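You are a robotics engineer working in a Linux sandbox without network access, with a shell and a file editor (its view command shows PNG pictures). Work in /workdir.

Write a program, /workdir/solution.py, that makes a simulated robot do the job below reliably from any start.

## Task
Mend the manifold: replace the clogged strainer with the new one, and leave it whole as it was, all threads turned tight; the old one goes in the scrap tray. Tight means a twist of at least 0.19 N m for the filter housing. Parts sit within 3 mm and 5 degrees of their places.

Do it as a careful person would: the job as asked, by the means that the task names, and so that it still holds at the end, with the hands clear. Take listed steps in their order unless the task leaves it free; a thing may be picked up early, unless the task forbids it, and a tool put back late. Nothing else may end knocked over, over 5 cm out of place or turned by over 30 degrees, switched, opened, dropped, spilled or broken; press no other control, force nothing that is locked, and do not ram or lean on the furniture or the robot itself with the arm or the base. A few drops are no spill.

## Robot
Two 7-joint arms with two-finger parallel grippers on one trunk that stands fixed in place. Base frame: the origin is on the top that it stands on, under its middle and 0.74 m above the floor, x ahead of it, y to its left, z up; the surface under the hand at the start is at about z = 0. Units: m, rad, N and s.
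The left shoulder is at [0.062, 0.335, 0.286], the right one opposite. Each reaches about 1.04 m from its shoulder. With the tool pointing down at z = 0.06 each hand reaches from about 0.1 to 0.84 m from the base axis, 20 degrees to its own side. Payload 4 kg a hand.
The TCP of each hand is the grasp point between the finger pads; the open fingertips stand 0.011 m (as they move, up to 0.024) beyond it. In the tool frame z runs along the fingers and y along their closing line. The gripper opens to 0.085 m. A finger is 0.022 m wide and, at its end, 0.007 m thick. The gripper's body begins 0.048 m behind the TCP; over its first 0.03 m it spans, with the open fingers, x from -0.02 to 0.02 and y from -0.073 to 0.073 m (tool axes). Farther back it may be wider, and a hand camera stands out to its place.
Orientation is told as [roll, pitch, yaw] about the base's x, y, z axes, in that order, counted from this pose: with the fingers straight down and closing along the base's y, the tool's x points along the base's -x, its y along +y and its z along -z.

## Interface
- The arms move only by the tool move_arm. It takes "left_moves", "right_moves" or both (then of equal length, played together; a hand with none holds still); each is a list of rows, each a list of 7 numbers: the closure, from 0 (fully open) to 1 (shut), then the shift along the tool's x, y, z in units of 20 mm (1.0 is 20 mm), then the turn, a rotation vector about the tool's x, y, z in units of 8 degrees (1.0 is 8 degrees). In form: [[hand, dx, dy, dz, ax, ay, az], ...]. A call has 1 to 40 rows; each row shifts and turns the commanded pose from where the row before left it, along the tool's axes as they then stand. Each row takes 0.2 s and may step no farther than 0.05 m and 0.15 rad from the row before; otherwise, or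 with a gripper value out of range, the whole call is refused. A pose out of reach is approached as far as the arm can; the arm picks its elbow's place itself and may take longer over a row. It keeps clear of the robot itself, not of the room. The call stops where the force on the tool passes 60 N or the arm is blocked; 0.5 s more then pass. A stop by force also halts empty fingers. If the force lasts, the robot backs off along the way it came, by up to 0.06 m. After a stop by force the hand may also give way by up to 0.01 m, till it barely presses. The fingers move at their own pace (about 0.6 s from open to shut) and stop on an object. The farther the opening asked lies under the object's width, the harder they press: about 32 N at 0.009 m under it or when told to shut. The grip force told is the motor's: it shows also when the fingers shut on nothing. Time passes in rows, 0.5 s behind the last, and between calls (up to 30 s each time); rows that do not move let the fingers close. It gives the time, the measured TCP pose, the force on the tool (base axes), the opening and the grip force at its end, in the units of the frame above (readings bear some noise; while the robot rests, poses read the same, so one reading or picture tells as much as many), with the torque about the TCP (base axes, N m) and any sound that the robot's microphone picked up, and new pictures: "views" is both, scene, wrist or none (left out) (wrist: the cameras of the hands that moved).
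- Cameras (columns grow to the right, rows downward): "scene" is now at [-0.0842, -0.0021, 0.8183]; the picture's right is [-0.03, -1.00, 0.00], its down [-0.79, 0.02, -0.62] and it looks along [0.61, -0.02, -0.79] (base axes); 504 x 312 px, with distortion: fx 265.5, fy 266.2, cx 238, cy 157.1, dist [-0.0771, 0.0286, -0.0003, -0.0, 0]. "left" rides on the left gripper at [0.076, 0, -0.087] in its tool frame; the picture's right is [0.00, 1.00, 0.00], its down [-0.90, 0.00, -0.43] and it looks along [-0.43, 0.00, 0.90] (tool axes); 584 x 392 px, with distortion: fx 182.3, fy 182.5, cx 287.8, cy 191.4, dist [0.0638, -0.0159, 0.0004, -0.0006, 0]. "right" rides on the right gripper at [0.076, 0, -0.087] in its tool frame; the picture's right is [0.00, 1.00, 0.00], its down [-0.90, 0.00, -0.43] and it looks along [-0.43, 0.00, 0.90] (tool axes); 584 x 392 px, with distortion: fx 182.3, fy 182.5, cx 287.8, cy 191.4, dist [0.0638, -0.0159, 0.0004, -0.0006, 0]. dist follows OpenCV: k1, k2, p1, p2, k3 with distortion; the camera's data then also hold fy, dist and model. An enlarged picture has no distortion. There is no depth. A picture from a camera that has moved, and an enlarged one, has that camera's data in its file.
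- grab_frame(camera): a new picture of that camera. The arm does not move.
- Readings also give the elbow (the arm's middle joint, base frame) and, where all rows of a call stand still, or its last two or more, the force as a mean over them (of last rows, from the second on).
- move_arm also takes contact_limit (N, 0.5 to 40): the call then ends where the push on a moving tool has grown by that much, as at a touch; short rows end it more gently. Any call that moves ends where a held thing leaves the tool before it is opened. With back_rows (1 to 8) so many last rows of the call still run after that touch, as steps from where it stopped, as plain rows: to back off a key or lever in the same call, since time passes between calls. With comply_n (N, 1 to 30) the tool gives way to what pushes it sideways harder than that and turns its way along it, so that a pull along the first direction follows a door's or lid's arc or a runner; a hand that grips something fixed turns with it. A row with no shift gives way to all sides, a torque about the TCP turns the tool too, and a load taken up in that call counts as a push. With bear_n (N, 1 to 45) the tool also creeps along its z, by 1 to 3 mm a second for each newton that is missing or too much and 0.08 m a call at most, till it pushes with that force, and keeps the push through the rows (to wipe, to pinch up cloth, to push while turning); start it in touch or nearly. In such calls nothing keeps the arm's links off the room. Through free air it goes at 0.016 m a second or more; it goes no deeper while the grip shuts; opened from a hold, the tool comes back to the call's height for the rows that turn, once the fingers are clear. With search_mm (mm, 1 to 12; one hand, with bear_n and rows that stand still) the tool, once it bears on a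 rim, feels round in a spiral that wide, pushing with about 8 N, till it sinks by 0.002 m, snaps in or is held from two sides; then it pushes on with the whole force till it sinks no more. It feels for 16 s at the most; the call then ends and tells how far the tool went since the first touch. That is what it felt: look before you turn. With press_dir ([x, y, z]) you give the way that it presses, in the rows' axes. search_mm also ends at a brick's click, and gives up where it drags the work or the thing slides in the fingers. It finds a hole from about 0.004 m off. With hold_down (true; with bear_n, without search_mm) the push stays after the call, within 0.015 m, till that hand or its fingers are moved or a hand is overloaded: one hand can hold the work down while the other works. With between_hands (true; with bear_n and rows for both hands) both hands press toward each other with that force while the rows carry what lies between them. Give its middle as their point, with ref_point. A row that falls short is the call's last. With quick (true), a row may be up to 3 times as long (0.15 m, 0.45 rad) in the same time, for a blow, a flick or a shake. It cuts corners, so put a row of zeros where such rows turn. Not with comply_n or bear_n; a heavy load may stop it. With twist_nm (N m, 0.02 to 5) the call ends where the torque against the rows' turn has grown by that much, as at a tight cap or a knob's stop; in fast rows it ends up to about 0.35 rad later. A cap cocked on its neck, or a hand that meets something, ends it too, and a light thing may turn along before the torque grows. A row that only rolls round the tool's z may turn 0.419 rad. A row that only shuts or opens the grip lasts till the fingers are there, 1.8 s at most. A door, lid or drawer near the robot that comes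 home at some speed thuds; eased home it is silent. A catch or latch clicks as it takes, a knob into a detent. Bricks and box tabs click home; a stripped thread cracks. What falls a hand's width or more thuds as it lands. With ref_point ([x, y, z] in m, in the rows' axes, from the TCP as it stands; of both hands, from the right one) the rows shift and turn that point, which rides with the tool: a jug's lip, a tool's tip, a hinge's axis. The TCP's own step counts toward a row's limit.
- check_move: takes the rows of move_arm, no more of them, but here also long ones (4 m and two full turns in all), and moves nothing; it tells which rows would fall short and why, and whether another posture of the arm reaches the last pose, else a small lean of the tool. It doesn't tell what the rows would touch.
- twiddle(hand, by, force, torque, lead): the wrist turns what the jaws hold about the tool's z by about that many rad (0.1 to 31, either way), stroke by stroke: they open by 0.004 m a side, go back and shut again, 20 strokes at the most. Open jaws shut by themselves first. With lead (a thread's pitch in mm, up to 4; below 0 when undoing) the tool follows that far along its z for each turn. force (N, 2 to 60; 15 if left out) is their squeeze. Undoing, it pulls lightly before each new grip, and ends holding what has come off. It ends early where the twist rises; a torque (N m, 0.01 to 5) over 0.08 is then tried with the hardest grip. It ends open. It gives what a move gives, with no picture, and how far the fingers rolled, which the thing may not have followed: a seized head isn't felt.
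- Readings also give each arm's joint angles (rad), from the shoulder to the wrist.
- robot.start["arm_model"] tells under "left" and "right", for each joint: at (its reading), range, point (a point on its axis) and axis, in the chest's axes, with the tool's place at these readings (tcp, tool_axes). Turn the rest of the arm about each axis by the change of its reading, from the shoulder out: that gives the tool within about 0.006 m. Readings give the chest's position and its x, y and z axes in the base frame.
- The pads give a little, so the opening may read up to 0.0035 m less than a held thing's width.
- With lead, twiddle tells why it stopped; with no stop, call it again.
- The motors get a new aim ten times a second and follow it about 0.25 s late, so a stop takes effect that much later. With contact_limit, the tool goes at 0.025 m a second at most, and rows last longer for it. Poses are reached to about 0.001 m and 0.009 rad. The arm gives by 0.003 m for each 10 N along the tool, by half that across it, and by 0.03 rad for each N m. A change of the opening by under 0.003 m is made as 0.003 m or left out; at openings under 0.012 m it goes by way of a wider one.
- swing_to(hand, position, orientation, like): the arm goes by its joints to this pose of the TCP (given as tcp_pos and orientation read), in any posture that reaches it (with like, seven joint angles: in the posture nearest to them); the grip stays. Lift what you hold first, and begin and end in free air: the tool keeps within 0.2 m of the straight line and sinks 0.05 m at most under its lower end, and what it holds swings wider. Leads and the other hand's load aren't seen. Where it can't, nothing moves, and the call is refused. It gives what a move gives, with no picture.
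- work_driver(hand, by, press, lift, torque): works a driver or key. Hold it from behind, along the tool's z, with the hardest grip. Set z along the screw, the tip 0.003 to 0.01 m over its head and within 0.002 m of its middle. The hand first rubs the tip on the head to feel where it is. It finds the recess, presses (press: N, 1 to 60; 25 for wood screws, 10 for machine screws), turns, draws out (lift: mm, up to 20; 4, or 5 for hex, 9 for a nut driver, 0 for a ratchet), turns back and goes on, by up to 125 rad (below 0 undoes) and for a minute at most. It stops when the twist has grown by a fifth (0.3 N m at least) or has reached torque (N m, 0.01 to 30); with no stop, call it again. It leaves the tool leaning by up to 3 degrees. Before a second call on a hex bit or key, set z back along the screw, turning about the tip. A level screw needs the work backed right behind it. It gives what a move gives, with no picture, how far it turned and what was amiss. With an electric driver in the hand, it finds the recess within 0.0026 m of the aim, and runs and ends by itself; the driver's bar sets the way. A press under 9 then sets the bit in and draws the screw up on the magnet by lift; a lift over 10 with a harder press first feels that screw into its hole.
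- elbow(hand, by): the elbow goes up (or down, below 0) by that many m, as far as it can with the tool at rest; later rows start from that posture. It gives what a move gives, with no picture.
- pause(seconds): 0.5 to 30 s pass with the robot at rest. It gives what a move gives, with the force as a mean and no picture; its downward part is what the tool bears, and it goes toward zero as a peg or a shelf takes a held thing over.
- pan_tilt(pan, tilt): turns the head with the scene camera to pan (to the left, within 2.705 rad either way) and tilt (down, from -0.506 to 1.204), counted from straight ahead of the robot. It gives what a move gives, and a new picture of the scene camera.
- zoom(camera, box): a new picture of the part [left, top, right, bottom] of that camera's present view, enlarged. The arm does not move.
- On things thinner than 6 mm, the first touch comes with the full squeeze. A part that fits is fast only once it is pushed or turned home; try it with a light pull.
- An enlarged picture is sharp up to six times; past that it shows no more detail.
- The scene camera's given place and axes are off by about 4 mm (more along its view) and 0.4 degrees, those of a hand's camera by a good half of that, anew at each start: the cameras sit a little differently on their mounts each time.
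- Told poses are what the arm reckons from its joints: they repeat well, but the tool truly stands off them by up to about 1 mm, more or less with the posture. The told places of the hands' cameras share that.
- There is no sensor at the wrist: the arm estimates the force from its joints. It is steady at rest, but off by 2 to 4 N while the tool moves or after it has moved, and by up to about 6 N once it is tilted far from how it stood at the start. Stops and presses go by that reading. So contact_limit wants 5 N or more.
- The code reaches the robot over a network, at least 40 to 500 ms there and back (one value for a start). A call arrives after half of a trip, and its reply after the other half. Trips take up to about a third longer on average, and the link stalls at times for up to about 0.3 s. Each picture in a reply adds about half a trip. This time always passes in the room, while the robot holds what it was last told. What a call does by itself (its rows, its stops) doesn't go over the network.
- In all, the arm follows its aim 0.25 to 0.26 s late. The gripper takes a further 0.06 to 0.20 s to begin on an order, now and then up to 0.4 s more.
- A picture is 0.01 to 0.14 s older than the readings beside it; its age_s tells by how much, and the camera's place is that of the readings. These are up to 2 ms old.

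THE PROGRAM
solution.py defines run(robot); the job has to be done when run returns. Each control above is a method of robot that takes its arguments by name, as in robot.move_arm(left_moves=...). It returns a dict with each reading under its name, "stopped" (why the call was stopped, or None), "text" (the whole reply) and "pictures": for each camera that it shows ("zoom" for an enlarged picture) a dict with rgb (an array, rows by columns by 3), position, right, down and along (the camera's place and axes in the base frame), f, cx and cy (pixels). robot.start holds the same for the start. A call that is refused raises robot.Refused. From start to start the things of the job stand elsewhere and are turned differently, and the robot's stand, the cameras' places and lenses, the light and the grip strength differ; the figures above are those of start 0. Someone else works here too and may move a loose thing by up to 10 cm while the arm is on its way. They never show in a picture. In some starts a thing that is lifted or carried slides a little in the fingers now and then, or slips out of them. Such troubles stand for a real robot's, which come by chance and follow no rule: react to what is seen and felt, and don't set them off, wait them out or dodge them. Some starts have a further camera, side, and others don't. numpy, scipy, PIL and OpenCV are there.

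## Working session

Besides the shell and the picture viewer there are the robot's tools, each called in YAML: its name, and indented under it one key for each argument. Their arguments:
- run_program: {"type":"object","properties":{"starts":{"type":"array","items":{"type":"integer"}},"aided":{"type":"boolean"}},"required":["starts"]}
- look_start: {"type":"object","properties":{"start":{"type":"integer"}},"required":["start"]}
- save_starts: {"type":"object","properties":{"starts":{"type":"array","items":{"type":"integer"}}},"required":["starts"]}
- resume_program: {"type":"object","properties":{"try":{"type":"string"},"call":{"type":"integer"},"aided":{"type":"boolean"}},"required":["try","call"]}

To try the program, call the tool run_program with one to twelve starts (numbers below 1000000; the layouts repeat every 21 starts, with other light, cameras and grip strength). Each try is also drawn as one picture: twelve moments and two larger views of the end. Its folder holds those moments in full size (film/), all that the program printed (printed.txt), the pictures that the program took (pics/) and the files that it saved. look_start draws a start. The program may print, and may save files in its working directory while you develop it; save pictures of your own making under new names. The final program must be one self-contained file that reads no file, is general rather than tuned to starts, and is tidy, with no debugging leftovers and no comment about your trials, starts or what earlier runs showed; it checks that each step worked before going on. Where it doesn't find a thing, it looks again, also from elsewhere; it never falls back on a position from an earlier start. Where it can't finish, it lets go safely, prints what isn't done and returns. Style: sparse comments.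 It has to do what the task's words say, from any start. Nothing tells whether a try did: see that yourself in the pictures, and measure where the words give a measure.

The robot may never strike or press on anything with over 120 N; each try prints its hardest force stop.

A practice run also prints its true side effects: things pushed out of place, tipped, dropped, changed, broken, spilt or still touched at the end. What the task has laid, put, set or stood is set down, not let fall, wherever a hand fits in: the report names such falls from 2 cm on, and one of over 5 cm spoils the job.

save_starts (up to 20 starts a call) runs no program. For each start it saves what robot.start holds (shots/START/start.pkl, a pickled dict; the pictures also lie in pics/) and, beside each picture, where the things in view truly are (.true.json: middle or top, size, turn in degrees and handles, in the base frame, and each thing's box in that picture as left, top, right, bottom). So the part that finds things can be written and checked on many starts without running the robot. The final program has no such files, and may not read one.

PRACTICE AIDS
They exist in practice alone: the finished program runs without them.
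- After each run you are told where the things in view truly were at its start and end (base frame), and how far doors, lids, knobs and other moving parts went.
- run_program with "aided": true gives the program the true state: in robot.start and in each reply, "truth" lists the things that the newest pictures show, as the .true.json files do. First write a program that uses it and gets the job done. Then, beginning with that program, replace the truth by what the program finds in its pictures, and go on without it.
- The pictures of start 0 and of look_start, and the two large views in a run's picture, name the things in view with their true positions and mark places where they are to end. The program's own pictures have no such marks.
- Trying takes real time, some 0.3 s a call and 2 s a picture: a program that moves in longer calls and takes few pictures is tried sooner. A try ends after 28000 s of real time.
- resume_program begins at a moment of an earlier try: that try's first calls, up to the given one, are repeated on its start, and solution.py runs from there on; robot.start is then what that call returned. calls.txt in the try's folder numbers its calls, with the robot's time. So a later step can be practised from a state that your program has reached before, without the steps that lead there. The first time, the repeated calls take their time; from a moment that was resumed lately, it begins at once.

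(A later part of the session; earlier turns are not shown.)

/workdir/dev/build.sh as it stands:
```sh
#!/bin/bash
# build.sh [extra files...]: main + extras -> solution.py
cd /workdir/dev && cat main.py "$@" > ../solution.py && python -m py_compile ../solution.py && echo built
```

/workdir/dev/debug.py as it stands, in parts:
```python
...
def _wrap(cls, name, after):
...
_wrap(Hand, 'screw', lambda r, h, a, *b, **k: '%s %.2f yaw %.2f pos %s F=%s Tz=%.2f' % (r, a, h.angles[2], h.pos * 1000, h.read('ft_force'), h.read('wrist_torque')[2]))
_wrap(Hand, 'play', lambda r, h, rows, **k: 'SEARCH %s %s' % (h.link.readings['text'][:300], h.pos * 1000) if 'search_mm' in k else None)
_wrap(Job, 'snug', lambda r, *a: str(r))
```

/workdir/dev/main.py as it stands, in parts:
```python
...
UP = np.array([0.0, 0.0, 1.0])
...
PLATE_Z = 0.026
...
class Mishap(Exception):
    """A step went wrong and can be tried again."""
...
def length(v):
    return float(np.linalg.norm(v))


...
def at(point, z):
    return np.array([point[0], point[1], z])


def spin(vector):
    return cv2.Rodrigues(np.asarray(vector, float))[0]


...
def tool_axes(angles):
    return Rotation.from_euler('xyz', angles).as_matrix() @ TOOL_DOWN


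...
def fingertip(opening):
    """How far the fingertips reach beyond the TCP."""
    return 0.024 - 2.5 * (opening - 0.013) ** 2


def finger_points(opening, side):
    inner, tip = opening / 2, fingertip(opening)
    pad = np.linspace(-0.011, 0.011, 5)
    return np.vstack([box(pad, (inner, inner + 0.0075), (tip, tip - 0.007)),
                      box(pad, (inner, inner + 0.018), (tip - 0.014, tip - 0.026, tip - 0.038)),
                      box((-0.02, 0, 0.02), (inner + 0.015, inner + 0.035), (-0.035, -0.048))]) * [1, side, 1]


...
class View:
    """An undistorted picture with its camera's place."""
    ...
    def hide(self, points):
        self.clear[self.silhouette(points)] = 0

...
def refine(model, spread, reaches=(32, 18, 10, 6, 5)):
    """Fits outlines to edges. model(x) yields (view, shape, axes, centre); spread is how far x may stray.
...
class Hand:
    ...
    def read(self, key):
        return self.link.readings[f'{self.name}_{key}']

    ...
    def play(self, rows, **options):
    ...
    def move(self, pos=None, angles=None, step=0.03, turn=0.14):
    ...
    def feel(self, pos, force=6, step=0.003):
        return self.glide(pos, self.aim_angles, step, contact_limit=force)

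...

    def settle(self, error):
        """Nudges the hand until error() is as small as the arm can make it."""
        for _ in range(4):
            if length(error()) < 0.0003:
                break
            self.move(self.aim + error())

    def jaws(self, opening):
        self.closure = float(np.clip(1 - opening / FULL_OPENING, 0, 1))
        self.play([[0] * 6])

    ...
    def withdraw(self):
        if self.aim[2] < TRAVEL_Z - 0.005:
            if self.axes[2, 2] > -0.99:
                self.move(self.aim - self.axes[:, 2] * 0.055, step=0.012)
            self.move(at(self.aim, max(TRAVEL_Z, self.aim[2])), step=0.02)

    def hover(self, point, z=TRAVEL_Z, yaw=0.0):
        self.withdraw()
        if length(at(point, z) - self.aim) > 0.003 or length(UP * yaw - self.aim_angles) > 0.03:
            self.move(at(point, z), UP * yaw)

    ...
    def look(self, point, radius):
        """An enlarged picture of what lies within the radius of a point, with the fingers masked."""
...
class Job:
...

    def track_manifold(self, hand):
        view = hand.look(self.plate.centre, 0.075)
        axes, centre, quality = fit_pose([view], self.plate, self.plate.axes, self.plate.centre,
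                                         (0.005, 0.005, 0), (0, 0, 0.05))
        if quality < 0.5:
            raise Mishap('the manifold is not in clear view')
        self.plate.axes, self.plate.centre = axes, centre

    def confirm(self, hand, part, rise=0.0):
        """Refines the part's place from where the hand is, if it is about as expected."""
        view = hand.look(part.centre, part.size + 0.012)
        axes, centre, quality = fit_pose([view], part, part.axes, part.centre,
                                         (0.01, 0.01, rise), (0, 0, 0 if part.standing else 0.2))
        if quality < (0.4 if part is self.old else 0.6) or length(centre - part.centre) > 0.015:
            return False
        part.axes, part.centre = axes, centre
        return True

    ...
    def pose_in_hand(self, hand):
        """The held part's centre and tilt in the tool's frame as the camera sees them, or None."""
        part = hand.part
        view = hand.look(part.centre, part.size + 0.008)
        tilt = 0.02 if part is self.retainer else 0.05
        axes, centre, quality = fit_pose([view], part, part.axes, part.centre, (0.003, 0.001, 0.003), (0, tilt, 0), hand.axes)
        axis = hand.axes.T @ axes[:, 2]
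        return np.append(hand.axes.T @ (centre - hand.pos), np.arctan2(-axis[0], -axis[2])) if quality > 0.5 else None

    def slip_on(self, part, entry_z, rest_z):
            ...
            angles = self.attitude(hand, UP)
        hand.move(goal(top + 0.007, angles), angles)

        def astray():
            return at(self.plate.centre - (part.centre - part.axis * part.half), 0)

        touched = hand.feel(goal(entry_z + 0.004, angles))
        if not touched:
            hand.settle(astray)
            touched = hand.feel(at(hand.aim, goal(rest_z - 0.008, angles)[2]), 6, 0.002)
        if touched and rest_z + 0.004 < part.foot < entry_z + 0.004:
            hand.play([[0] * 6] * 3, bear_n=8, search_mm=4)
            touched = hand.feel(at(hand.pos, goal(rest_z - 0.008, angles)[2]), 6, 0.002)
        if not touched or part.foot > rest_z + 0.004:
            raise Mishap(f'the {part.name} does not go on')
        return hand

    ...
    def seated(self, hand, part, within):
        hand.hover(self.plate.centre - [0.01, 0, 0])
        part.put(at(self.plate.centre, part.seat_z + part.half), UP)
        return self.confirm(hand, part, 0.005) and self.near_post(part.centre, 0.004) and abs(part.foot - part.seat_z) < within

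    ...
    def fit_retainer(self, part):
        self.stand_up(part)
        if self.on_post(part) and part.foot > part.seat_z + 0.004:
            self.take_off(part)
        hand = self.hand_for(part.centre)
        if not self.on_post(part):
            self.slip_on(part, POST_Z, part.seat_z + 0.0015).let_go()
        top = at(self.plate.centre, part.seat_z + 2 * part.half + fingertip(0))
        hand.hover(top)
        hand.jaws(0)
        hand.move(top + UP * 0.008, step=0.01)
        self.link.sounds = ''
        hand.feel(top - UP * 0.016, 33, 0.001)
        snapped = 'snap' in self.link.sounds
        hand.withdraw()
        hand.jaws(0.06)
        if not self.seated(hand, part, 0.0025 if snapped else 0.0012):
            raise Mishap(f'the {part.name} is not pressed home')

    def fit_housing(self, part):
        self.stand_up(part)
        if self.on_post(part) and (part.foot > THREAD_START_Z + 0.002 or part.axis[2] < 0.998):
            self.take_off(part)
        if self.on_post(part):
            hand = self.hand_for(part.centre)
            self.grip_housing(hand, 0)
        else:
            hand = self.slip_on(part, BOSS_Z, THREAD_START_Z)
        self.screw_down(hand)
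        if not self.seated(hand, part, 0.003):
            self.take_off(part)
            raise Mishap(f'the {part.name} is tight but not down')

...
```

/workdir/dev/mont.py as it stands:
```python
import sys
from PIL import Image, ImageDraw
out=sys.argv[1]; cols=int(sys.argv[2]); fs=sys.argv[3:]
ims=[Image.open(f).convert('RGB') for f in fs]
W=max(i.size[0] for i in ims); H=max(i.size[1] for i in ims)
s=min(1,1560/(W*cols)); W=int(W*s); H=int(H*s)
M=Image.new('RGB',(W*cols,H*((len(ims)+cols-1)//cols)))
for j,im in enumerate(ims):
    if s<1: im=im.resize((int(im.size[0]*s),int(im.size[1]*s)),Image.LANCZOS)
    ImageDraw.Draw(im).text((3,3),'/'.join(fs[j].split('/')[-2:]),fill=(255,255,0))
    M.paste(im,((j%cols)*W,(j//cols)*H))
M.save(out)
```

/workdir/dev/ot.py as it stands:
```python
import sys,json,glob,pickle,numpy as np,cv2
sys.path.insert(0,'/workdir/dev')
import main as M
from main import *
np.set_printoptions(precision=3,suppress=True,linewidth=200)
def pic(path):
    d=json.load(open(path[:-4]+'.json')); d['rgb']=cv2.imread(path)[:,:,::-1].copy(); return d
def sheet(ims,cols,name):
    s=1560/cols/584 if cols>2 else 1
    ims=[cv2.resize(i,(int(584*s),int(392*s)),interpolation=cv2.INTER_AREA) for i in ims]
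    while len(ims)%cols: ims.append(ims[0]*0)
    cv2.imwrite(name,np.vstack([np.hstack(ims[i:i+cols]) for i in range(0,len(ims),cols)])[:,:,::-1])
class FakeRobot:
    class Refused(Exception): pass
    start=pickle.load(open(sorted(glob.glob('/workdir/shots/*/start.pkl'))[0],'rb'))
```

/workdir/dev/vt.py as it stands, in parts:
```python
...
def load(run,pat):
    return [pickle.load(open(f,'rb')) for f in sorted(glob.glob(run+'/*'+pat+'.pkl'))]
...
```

```bash
cd /workdir; grep -v '^left_\|^right_' runs/013_start4/printed.txt | cut -c1-170 | sed -n 1,66p | grep -v "screw\|clamp: right w=47"; python dev/mont.py m0.png 3 runs/013_start2/d025* runs/013_start2/d032* runs/013_start2/d033* runs/013_start4/d025* runs/013_start4/d032* runs/013_start4/d033*
```

```text
   4.2 sight: True manifold c=[525.2  -0.2  26. ] ax=[0.0, 0.0, 1.0] yaw 0
  17.0 calibrate: True left t=[-0.3  1.7  2.2] r=[-0.7 -1.   0.2] plate=[529.1  -0.8  26. ] q=0.79 #4
  25.0 sight: True manifold c=[529.6  -1.6  26. ] ax=[0.0, 0.0, 1.0] yaw 0
  37.7 calibrate: True right t=[ 0.8 -0.1  0.3] r=[-0.9  1.   0.8] plate=[531.    0.6  26. ] q=0.81 #8
  43.5 sight: True scrap tray c=[ 548.4 -236.2   48. ] ax=[0.0, 0.0, 1.0] yaw 0
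  52.5 study: True new strainer c=[515.1 206.1  45.5] ax=[0.0, -0.0, 1.0] guess [522.1 215.2  30.8] q=0.94 #10 | err [ 0.1 -0.9 -0.5] tilt 0
done: find the parts
  60.9 study: True housing c=[531.3   0.6 114. ] ax=[0.0, -0.0, 1.0] guess [531.    0.6 114. ] q=0.82 #12 | err [1.3 0.6 0. ] tilt 0
  69.9 confirm: True housing c=[531.2   0.5 114. ] ax=[0.0, 0.0, 1.0] q=0.89 #13 | err [1.2 0.5 0. ] tilt 0
 187.3 feel: False pos [531.3   0.3 175.4] foot 92.1 F=[-1.8, -0.4, -1.7] snd=
 196.5 feel: True pos [389.7 -59.8 103.5] foot 20.3 F=[-0.7, -0.5, -0.5] snd=
 199.5 confirm: True housing c=[389.6 -59.4  66. ] ax=[0.0, 0.0, 1.0] q=1.00 #14 | err [0.6 0.6 0. ] tilt 0
done: take off the housing
 201.5 confirm: True retainer c=[531.    0.5 143. ] ax=[0.0, 0.0, 1.0] q=1.00 #15 | err [ 1.   0.5 -1. ] tilt 0
 201.5 best_grip: tcp [531.    0.5 161.2] ang [0. 0. 0.] w 24 m 26
 204.9 confirm: True retainer c=[531.1   0.7 143. ] ax=[0.0, 0.0, 1.0] q=0.99 #16 | err [ 1.1  0.7 -1. ] tilt 0
 213.6 clamp: right w=24.1 gf=30 load=[-0.   0.  18.7] F=[-1.1, -0.7, 0.7]
 215.4 feel: False pos [531.    0.4 173.7] foot 147.0 F=[-1.0, -0.5, -0.6] snd=pop
 224.7 feel: True pos [ 419.9 -179.    44.5] foot 17.7 F=[-1.1, -0.4, 1.8] snd=pop
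 228.5 confirm: True retainer c=[ 420.6 -178.7   26. ] ax=[0.0, 0.0, 1.0] q=0.99 #17 | err [1.6 0.3 0. ] tilt 0
done: take off the retainer
 230.9 confirm: True clogged strainer c=[531.    0.7 107.5] ax=[0.0, 0.0, 1.0] q=0.90 #18 | err [ 1.   0.7 -0.5] tilt 0
 230.9 best_grip: tcp [531.    0.7 133.6] ang [0. 0. 0.] w 26 m 26
 234.7 confirm: True clogged strainer c=[530.9   0.7 107.5] ax=[0.0, 0.0, 1.0] q=0.89 #19 | err [ 0.9  0.7 -0.5] tilt 0
 244.1 clamp: right w=25.9 gf=30 load=[-0.4  0.  26.7] F=[-1.6, -0.6, 0.0]
 245.8 feel: False pos [530.5   0.5 146.1] foot 91.9 F=[-1.3, -0.2, -0.2] snd=pop
 251.2 sight: True scrap tray c=[ 550.7 -240.9   48. ] ax=[0.0, 0.0, 1.0] yaw 0
 258.2 feel: True pos [ 550.2 -240.8   72.2] foot 18.0 F=[-0.3, -1.0, 0.5] snd=pop
 261.6 confirm: True clogged strainer c=[ 551.1 -240.4   49.5] ax=[0.0, 0.0, 1.0] q=0.71 #20 | err [ 1.1  0.6 -0.5] tilt 0
done: put the clogged strainer in the tray
 267.1 study: True new strainer c=[515.2 206.   45.5] ax=[0.0, -0.0, 1.0] guess [515.1 206.1  30.8] q=0.92 #22 | err [ 0.2 -1.  -0.5] tilt 0
 267.1 best_grip: tcp [515.2 206.   71.6] ang [0. 0. 0.] w 26 m 26
 272.6 confirm: True new strainer c=[514.7 206.3  45.5] ax=[0.0, 0.0, 1.0] q=0.98 #23 | err [-0.3 -0.7 -0.5] tilt 0
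 278.4 clamp: left w=25.9 gf=30 load=[-0.   0.  26.8] F=[2.0, -1.2, 0.7]
 278.4 pose_in_hand: [-0.3  0.  28.   0. ] model [-0.   0.  26.8] q=1.00 #24 | err [-0.3 -0.7 -0.5] tilt 0
 288.3 track_manifold: [528.8  -0.8  26. ] q=0.76 #25
 288.3 pose_in_hand: [-0.7  0.4 28.9  1.1] model [-0.   0.  26.8] q=0.99 #26 | err [ 0.1 -1.7 -0.2] tilt 0
 290.8 feel: False pos [527.5  -1.6 204.4] foot 149.2 F=[0.9, 0.6, 1.9] snd=pop
 303.2 feel: True pos [528.9  -1.1 134.2] foot 79.0 F=[2.3, 0.6, -0.1] snd=pop
 307.0 confirm: True new strainer c=[529.4  -0.9 107.6] ax=[0.0, 0.0, 1.0] q=0.99 #27 | err [-0.6 -0.9 -0.4] tilt 0
done: fit the new strainer
 314.3 study: True retainer c=[ 420.8 -178.8   26. ] ax=[-0.0, -0.0, 1.0] guess [ 420.6 -178.7   30. ] q=1.00 #29 | err [1.8 0.2 0. ] tilt 0
 314.3 best_grip: tcp [ 420.8 -178.8   44.2] ang [0. 0. 0.] w 24 m 26
 319.9 confirm: True retainer c=[ 419.8 -179.1   26. ] ax=[0.0, 0.0, 1.0] q=1.00 #30 | err [ 0.8 -0.1  0. ] tilt 0
 329.2 clamp: right w=24.1 gf=30 load=[-0.5 -0.  17.1] F=[-0.9, -0.6, -0.9]
 329.2 pose_in_hand: [-1.   0.1 18.2 -0.1] model [-0.5 -0.  17.1] q=1.00 #31 | err [ 0.8 -0.1  0. ] tilt 0
 335.6 track_manifold: [530.7   1.   26. ] q=0.75 #32
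 335.6 pose_in_hand: [-0.4 -0.1 16.8 -2.7] model [-0.5 -0.  17.1] q=1.04 #33 | err [ 0.5  0.1 -0.6] tilt 0
 338.2 feel: False pos [531.7   1.  172.5] foot 148.8 F=[-1.8, -1.1, -0.7] snd=pop
 339.9 feel: True pos [532.    0.6 168.3] foot 144.6 F=[-0.8, -1.2, 0.0] snd=pop
 346.3 play: SEARCH time: 346.3
 347.6 feel: True pos [530.1  -0.8 161.6] foot 137.7 F=[0.2, -0.7, 0.3] snd=pop
```

View /workdir/m0.png

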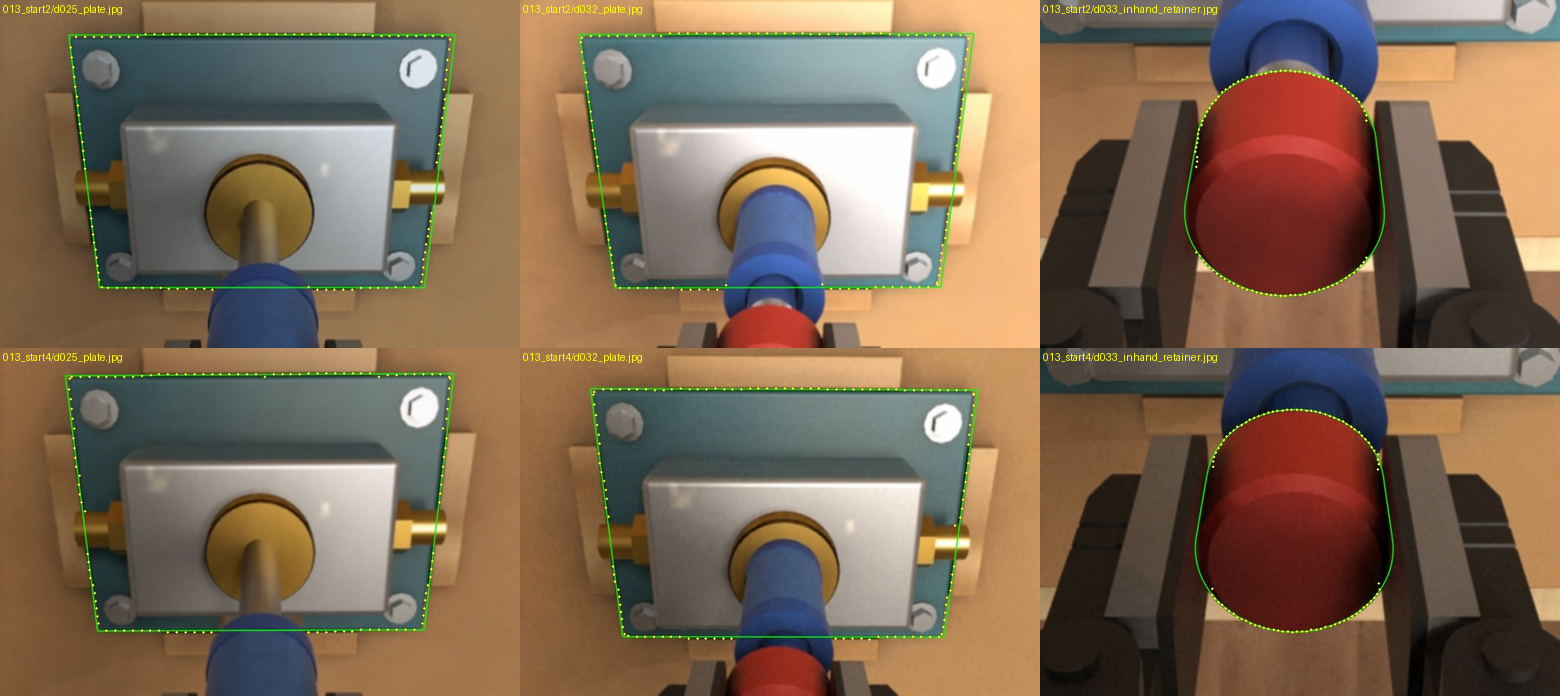

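```bash
cd /workdir/dev; ls ../runs/010_start4/*.pkl | xargs -n1 basename | tr '\n' ' '; cat > u2.py <<'E'
from ot import *
CAL=pickle.load(open('/workdir/dev/cal.pkl','rb'))
J=Job(FakeRobot())
def ld(run,pat): return [pickle.load(open(f,'rb')) for f in sorted(glob.glob(run+'/*'+pat+'.pkl'))]
def mk(run,d):
    h=min(('left','right'),key=lambda h: np.linalg.norm(np.array(d['state'][h+'_tcp_pos'])-d['pic']['position']))
    b=View(ld(run,'01_overz' if h=='left' else '06_overz')[0]['pic'],None,np.zeros(6)).board
    v=View(d['pic'],b,CAL[run,h]); s=d['state']; p=np.array(s[h+'_tcp_pos']); R=tool_axes(s[h+'_orientation'])
    for side in (1,-1): v.hide(p+(finger_points(s[h+'_gripper_width']-0.0006,side)*[1.1,1,1]+0.001*UP)@R.T)
    return v,p,R,h
if __name__=='__main__':
  for run in sorted(glob.glob('/workdir/runs/010_*')):
    for f in sorted(glob.glob(run+'/*.pkl')):
        if not any(k in f for k in('cal','plate','man')): continue
        d=pickle.load(open(f,'rb')); v,p,R,h=mk(run,d)
        t=[t for t in d['truth'] if 'sprayer man' in t['name']]
        if not t: continue
        c=at(t[0]['centre'],PLATE_Z)
        x,q=refine(lambda x:[(v,J.plate,spin(UP*x[2])*[1+x[3],1+x[4],1],c+at(x,0))],[.005,.005,.05,.02,.02])
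        print(run[-7:],f.split('/')[-1],h,p,'err',x[:2]*1000,'half',np.array([54.5,75])*(1+x[3:]),'q %.2f'%q)
E
python u2.py | head -70
```

```text
00_scene.pkl 01_over.pkl 01_overz.pkl 02_cal_left.pkl 03_cal_left.pkl 04_cal_left.pkl 05_cal_left.pkl 06_over.pkl 06_overz.pkl 07_cal_right.pkl 08_cal_right.pkl 09_cal_right.pkl 10_cal_right.pkl 11_hover_housing.pkl 12_over_housing.pkl 12_overz_housing.pkl 13_lie_housing.pkl 14_lie_housing.pkl 15_mani_right.pkl 16_pre_retainer.pkl 17_held_retainer.pkl 18_hover_retainer.pkl 19_over_retainer.pkl 19_overz_retainer.pkl 20_lie_retainer.pkl 21_lie_retainer.pkl 22_mani_right.pkl 23_pre_clogged.pkl 24_held_clogged.pkl 25_hover_clogged.pkl 26_over_clogged.pkl 26_overz_clogged.pkl 27_lie_clogged.pkl 28_lie_clogged.pkl 29_mani_left.pkl 30_pre_new.pkl 31_held_new.pkl 32_hover_new.pkl 33_over_new.pkl 33_overz_new.pkl 34_lie_new.pkl 35_lie_new.pkl start12 02_cal_left.pkl left [0.53 0.   0.28] err [0.066 0.551] half [54.72  75.091] q 0.72
start12 03_cal_left.pkl left [ 0.529 -0.     0.2  ] err [9.663 0.496] half [44.809 75.051] q 0.45
start12 04_cal_left.pkl left [0.53 0.   0.2 ] err [-8.854  0.406] half [44.782 75.061] q 0.46
start12 05_cal_left.pkl left [0.53 0.   0.28] err [0.489 0.577] half [54.368 75.07 ] q 0.65
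start12 07_cal_right.pkl right [ 0.53  -0.     0.279] err [-0.007  0.995] half [54.6   74.997] q 0.76
start12 08_cal_right.pkl right [ 0.53  -0.001  0.2  ] err [-0.133  0.561] half [54.45  74.578] q 0.74
start12 09_cal_right.pkl right [ 0.531 -0.     0.201] err [0.455 1.298] half [54.291 74.791] q 0.71
start12 10_cal_right.pkl right [0.529 0.    0.28 ] err [0.229 1.004] half [54.361 74.994] q 0.71
start12 15_mani_right.pkl right [ 0.52 -0.    0.2 ] err [0.514 0.355] half [54.598 74.31 ] q 0.84
start12 22_mani_right.pkl right [0.52  0.001 0.2  ] err [0.673 0.846] half [54.657 74.211] q 0.84
start12 29_mani_left.pkl left [ 0.519 -0.001  0.2  ] err [1.359 0.605] half [53.721 74.912] q 0.73
start13 02_cal_left.pkl left [0.529 0.    0.28 ] err [0.572 0.681] half [54.757 75.079] q 0.71
start13 03_cal_left.pkl left [ 0.53  -0.001  0.2  ] err [10.001  0.656] half [44.822 74.986] q 0.46
start13 04_cal_left.pkl left [ 0.531 -0.001  0.2  ] err [-8.543  0.769] half [44.594 75.025] q 0.44
start13 05_cal_left.pkl left [ 0.53 -0.    0.28] err [0.894 0.552] half [54.343 75.068] q 0.66
start13 07_cal_right.pkl right [ 0.53 -0.    0.28] err [-1.425  0.301] half [54.758 75.168] q 0.71
start13 08_cal_right.pkl right [0.53 0.   0.2 ] err [-1.012  0.405] half [53.828 74.984] q 0.76
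start13 09_cal_right.pkl right [0.53 0.   0.2 ] err [-0.51   0.611] half [54.371 75.02 ] q 0.64
start13 10_cal_right.pkl right [ 0.53  -0.001  0.281] err [-0.77   0.286] half [54.44  75.162] q 0.64
start13 15_mani_right.pkl right [0.52 0.   0.2 ] err [-0.87  -0.349] half [54.273 74.689] q 0.80
start13 22_mani_right.pkl right [0.519 0.    0.2  ] err [-0.525  0.5  ] half [53.949 75.092] q 0.81
start13 29_mani_left.pkl left [ 0.52  -0.001  0.202] err [1.535 0.959] half [53.651 74.708] q 0.65
start14 02_cal_left.pkl left [ 0.53 -0.    0.28] err [ 0.421 -0.91 ] half [54.668 75.056] q 0.71
start14 03_cal_left.pkl left [ 0.53 -0.    0.2 ] err [ 9.99  -0.747] half [44.634 75.038] q 0.44
start14 04_cal_left.pkl left [ 0.53  -0.001  0.2  ] err [-8.618 -0.878] half [44.789 75.192] q 0.44
start14 05_cal_left.pkl left [0.53  0.    0.281] err [ 0.6   -0.956] half [54.451 75.084] q 0.69
start14 07_cal_right.pkl right [ 0.53 -0.    0.28] err [-0.38 -0.57] half [54.77  75.185] q 0.73
start14 08_cal_right.pkl right [ 0.53 -0.    0.2 ] err [ 0.12  -0.528] half [53.62  75.148] q 0.57
start14 09_cal_right.pkl right [ 0.53  -0.001  0.2  ] err [-0.228 -0.35 ] half [53.801 74.922] q 0.71
start14 10_cal_right.pkl right [0.53  0.    0.281] err [ 0.136 -0.641] half [54.493 75.139] q 0.66
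start14 15_mani_right.pkl right [ 0.521 -0.     0.199] err [ 0.757 -0.374] half [53.725 75.184] q 0.67
start14 22_mani_right.pkl right [0.519 0.001 0.2  ] err [ 0.171 -0.128] half [54.102 74.866] q 0.84
start14 29_mani_left.pkl left [ 0.519 -0.     0.199] err [ 0.482 -0.726] half [54.522 74.647] q 0.78
start16 02_cal_left.pkl left [ 0.53  -0.     0.281] err [ 0.878 -0.226] half [54.736 75.163] q 0.76
start16 03_cal_left.pkl left [0.53  0.001 0.2  ] err [ 1.083 -0.474] half [53.981 74.991] q 0.76
start16 04_cal_left.pkl left [0.53  0.001 0.2  ] err [ 0.05 -0.27] half [53.499 75.027] q 0.66
start16 05_cal_left.pkl left [0.53  0.    0.281] err [ 0.944 -0.358] half [54.602 75.155] q 0.69
start16 07_cal_right.pkl right [0.529 0.    0.28 ] err [0.678 0.302] half [54.674 75.066] q 0.79
start16 08_cal_right.pkl right [ 0.531 -0.     0.2  ] err [0.942 0.146] half [53.881 74.977] q 0.75
start16 09_cal_right.pkl right [0.531 0.    0.2  ] err [-8.602  0.302] half [44.606 75.078] q 0.44
start16 10_cal_right.pkl right [ 0.53  -0.001  0.28 ] err [0.979 0.147] half [54.422 75.072] q 0.69
start16 15_mani_right.pkl right [0.519 0.    0.2  ] err [1.295 0.724] half [54.092 74.642] q 0.84
start16 22_mani_right.pkl right [0.52 0.   0.2 ] err [1.317 0.681] half [53.969 74.608] q 0.80
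start16 26_mani_left.pkl left [0.52  0.    0.199] err [ 1.481 -0.265] half [54.246 75.009] q 0.79
start18 02_cal_left.pkl left [0.529 0.    0.28 ] err [0.098 0.886] half [54.641 75.03 ] q 0.74
start18 03_cal_left.pkl left [ 0.53 -0.    0.2 ] err [-0.222  0.834] half [54.49  74.934] q 0.71
start18 04_cal_left.pkl left [0.531 0.    0.2  ] err [0.536 0.852] half [54.115 74.814] q 0.66
start18 05_cal_left.pkl left [ 0.53 -0.    0.28] err [0.257 0.835] half [54.362 75.015] q 0.69
start18 07_cal_right.pkl right [ 0.53 -0.    0.28] err [0.036 0.844] half [54.783 75.174] q 0.74
start18 08_cal_right.pkl right [ 0.53  -0.001  0.2  ] err [0.154 0.492] half [54.151 75.107] q 0.76
start18 09_cal_right.pkl right [ 0.53 -0.    0.2 ] err [-0.081  0.516] half [53.924 75.039] q 0.72
start18 10_cal_right.pkl right [0.53  0.001 0.28 ] err [0.128 0.67 ] half [54.516 75.092] q 0.68
start18 15_mani_right.pkl right [0.52 0.   0.2 ] err [0.545 0.442] half [54.621 75.049] q 0.81
start18 22_mani_right.pkl right [ 0.52 -0.    0.2 ] err [-0.141  0.6  ] half [54.691 75.112] q 0.74
start18 29_mani_left.pkl left [0.519 0.001 0.199] err [0.011 0.306] half [54.61  74.546] q 0.76
_start4 02_cal_left.pkl left [ 0.531 -0.001  0.28 ] err [-1.102 -0.945] half [54.653 75.067] q 0.74
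_start4 03_cal_left.pkl left [0.53  0.001 0.2  ] err [ 8.168 -0.999] half [44.859 75.076] q 0.46
_start4 04_cal_left.pkl left [0.53  0.001 0.2  ] err [-1.617 -0.639] half [53.323 74.89 ] q 0.58
_start4 05_cal_left.pkl left [0.531 0.001 0.28 ] err [-0.986 -1.039] half [54.535 75.112] q 0.64
_start4 07_cal_right.pkl right [0.53 0.   0.28] err [0.788 1.107] half [54.722 75.117] q 0.76
_start4 08_cal_right.pkl right [0.53  0.    0.201] err [0.578 0.816] half [54.48  74.917] q 0.71
_start4 09_cal_right.pkl right [0.53  0.    0.201] err [0.921 0.922] half [53.862 74.934] q 0.72
_start4 10_cal_right.pkl right [ 0.53  -0.     0.279] err [1.093 1.065] half [54.524 75.105] q 0.71
_start4 15_mani_right.pkl right [0.52  0.    0.199] err [1.    0.181] half [54.394 74.591] q 0.76
_start4 22_mani_right.pkl right [0.52  0.001 0.2  ] err [0.766 0.188] half [54.394 74.521] q 0.79
_start4 29_mani_left.pkl left [0.52  0.001 0.199] err [-0.857 -0.661] half [54.463 74.975] q 0.65
_start5 02_cal_left.pkl left [0.531 0.001 0.28 ] err [0.034 0.632] half [54.715 75.069] q 0.74
_start5 03_cal_left.pkl left [ 0.53 -0.    0.2 ] err [0.985 0.46 ] half [53.45  75.055] q 0.58
_start5 04_cal_left.pkl left [ 0.53 -0.    0.2 ] err [-0.653  0.264] half [53.443 74.977] q 0.63
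_start5 05_cal_left.pkl left [0.53 0.   0.28] err [0.193 0.506] half [54.489 75.122] q 0.64Exception ignored on flushing sys.stdout:
BrokenPipeError: [Errno 32] Broken pipe
```

```bash
cd /workdir/dev; python - <<'E'
s=open('main.py').read()
old=s[s.index("    def track_manifold(self, hand):"):s.index("    def confirm(self, hand, part")]
new='''    def track_manifold(self, hand):
        plate, view = self.plate, hand.look(self.plate.centre, 0.075)

        def model(x):
            # The plate's rounded edges make it look wider or narrower with the light.
            yield view, plate, spin(UP * x[2]) @ plate.axes * [1, 1 + x[3], 1], plate.centre + at(x, 0)

        x, quality = refine(model, (0.005, 0.005, 0.05, 0.01))
        if quality < 0.45:
            raise Mishap('the manifold is not in clear view')
        plate.axes, plate.centre = spin(UP * x[2]) @ plate.axes, plate.centre + at(x, 0)

'''
s=s.replace(old,new)
s=s.replace("tilt = 0.02 if part is self.retainer else 0.05","tilt = 0 if part is self.retainer else 0.05")
old=s[s.index("        top = at(self.plate.centre, part.seat_z + 2 * part.half + fingertip(0))"):s.index("    def fit_housing(self, part):")]
new='''        top = at(self.plate.centre, part.seat_z + 2 * part.half + fingertip(0))
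        hand.hover(top)
        hand.jaws(0)
        hand.move(top + UP * 0.01, step=0.01)
        touched = hand.feel(top - UP * 0.008, 6, 0.002)
        for force in (22, 38):
            if touched and not self.snapped():
                hand.play([[0] * 6] * 8, bear_n=force)
        hand.withdraw()
        hand.jaws(0.06)
        if not self.seated(hand, part, 0.003 if self.snapped() else 0.001):
            raise Mishap(f'the {part.name} is not pressed home')

    def snapped(self):
        return self.link.sounds.rfind('snap') > self.link.sounds.rfind('pop')

'''
s=s.replace(old,new)
s=s.replace('''        for _ in range(4):
            if length(error()) < 0.0003:
                break''','''        for _ in range(4):
            if length(error()) < within:
                break''').replace("def settle(self, error):","def settle(self, error, within=0.0006):").replace("hand.settle(astray)","hand.settle(astray, 0.0003)")
open('main.py','w').write(s)
d=open('debug.py').read()
d=d.replace("""'SEARCH %s %s' % (h.link.readings['text'][:300], h.pos * 1000) if 'search_mm' in k else None""","""'BEAR %s %s F=%s snd=%s %s' % (k, h.pos * 1000, h.read('ft_force'), h.link.sounds[-20:], h.link.readings['stopped']) if 'bear_n' in k else None""")
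d+="_wrap(Hand, 'tug', lambda r, h, *a: '%s pos %s F=%s' % (r, h.pos * 1000, h.read('ft_force')))\n"
open('debug.py','w').write(d)
E
./build.sh debug.py
```

```text
built
```

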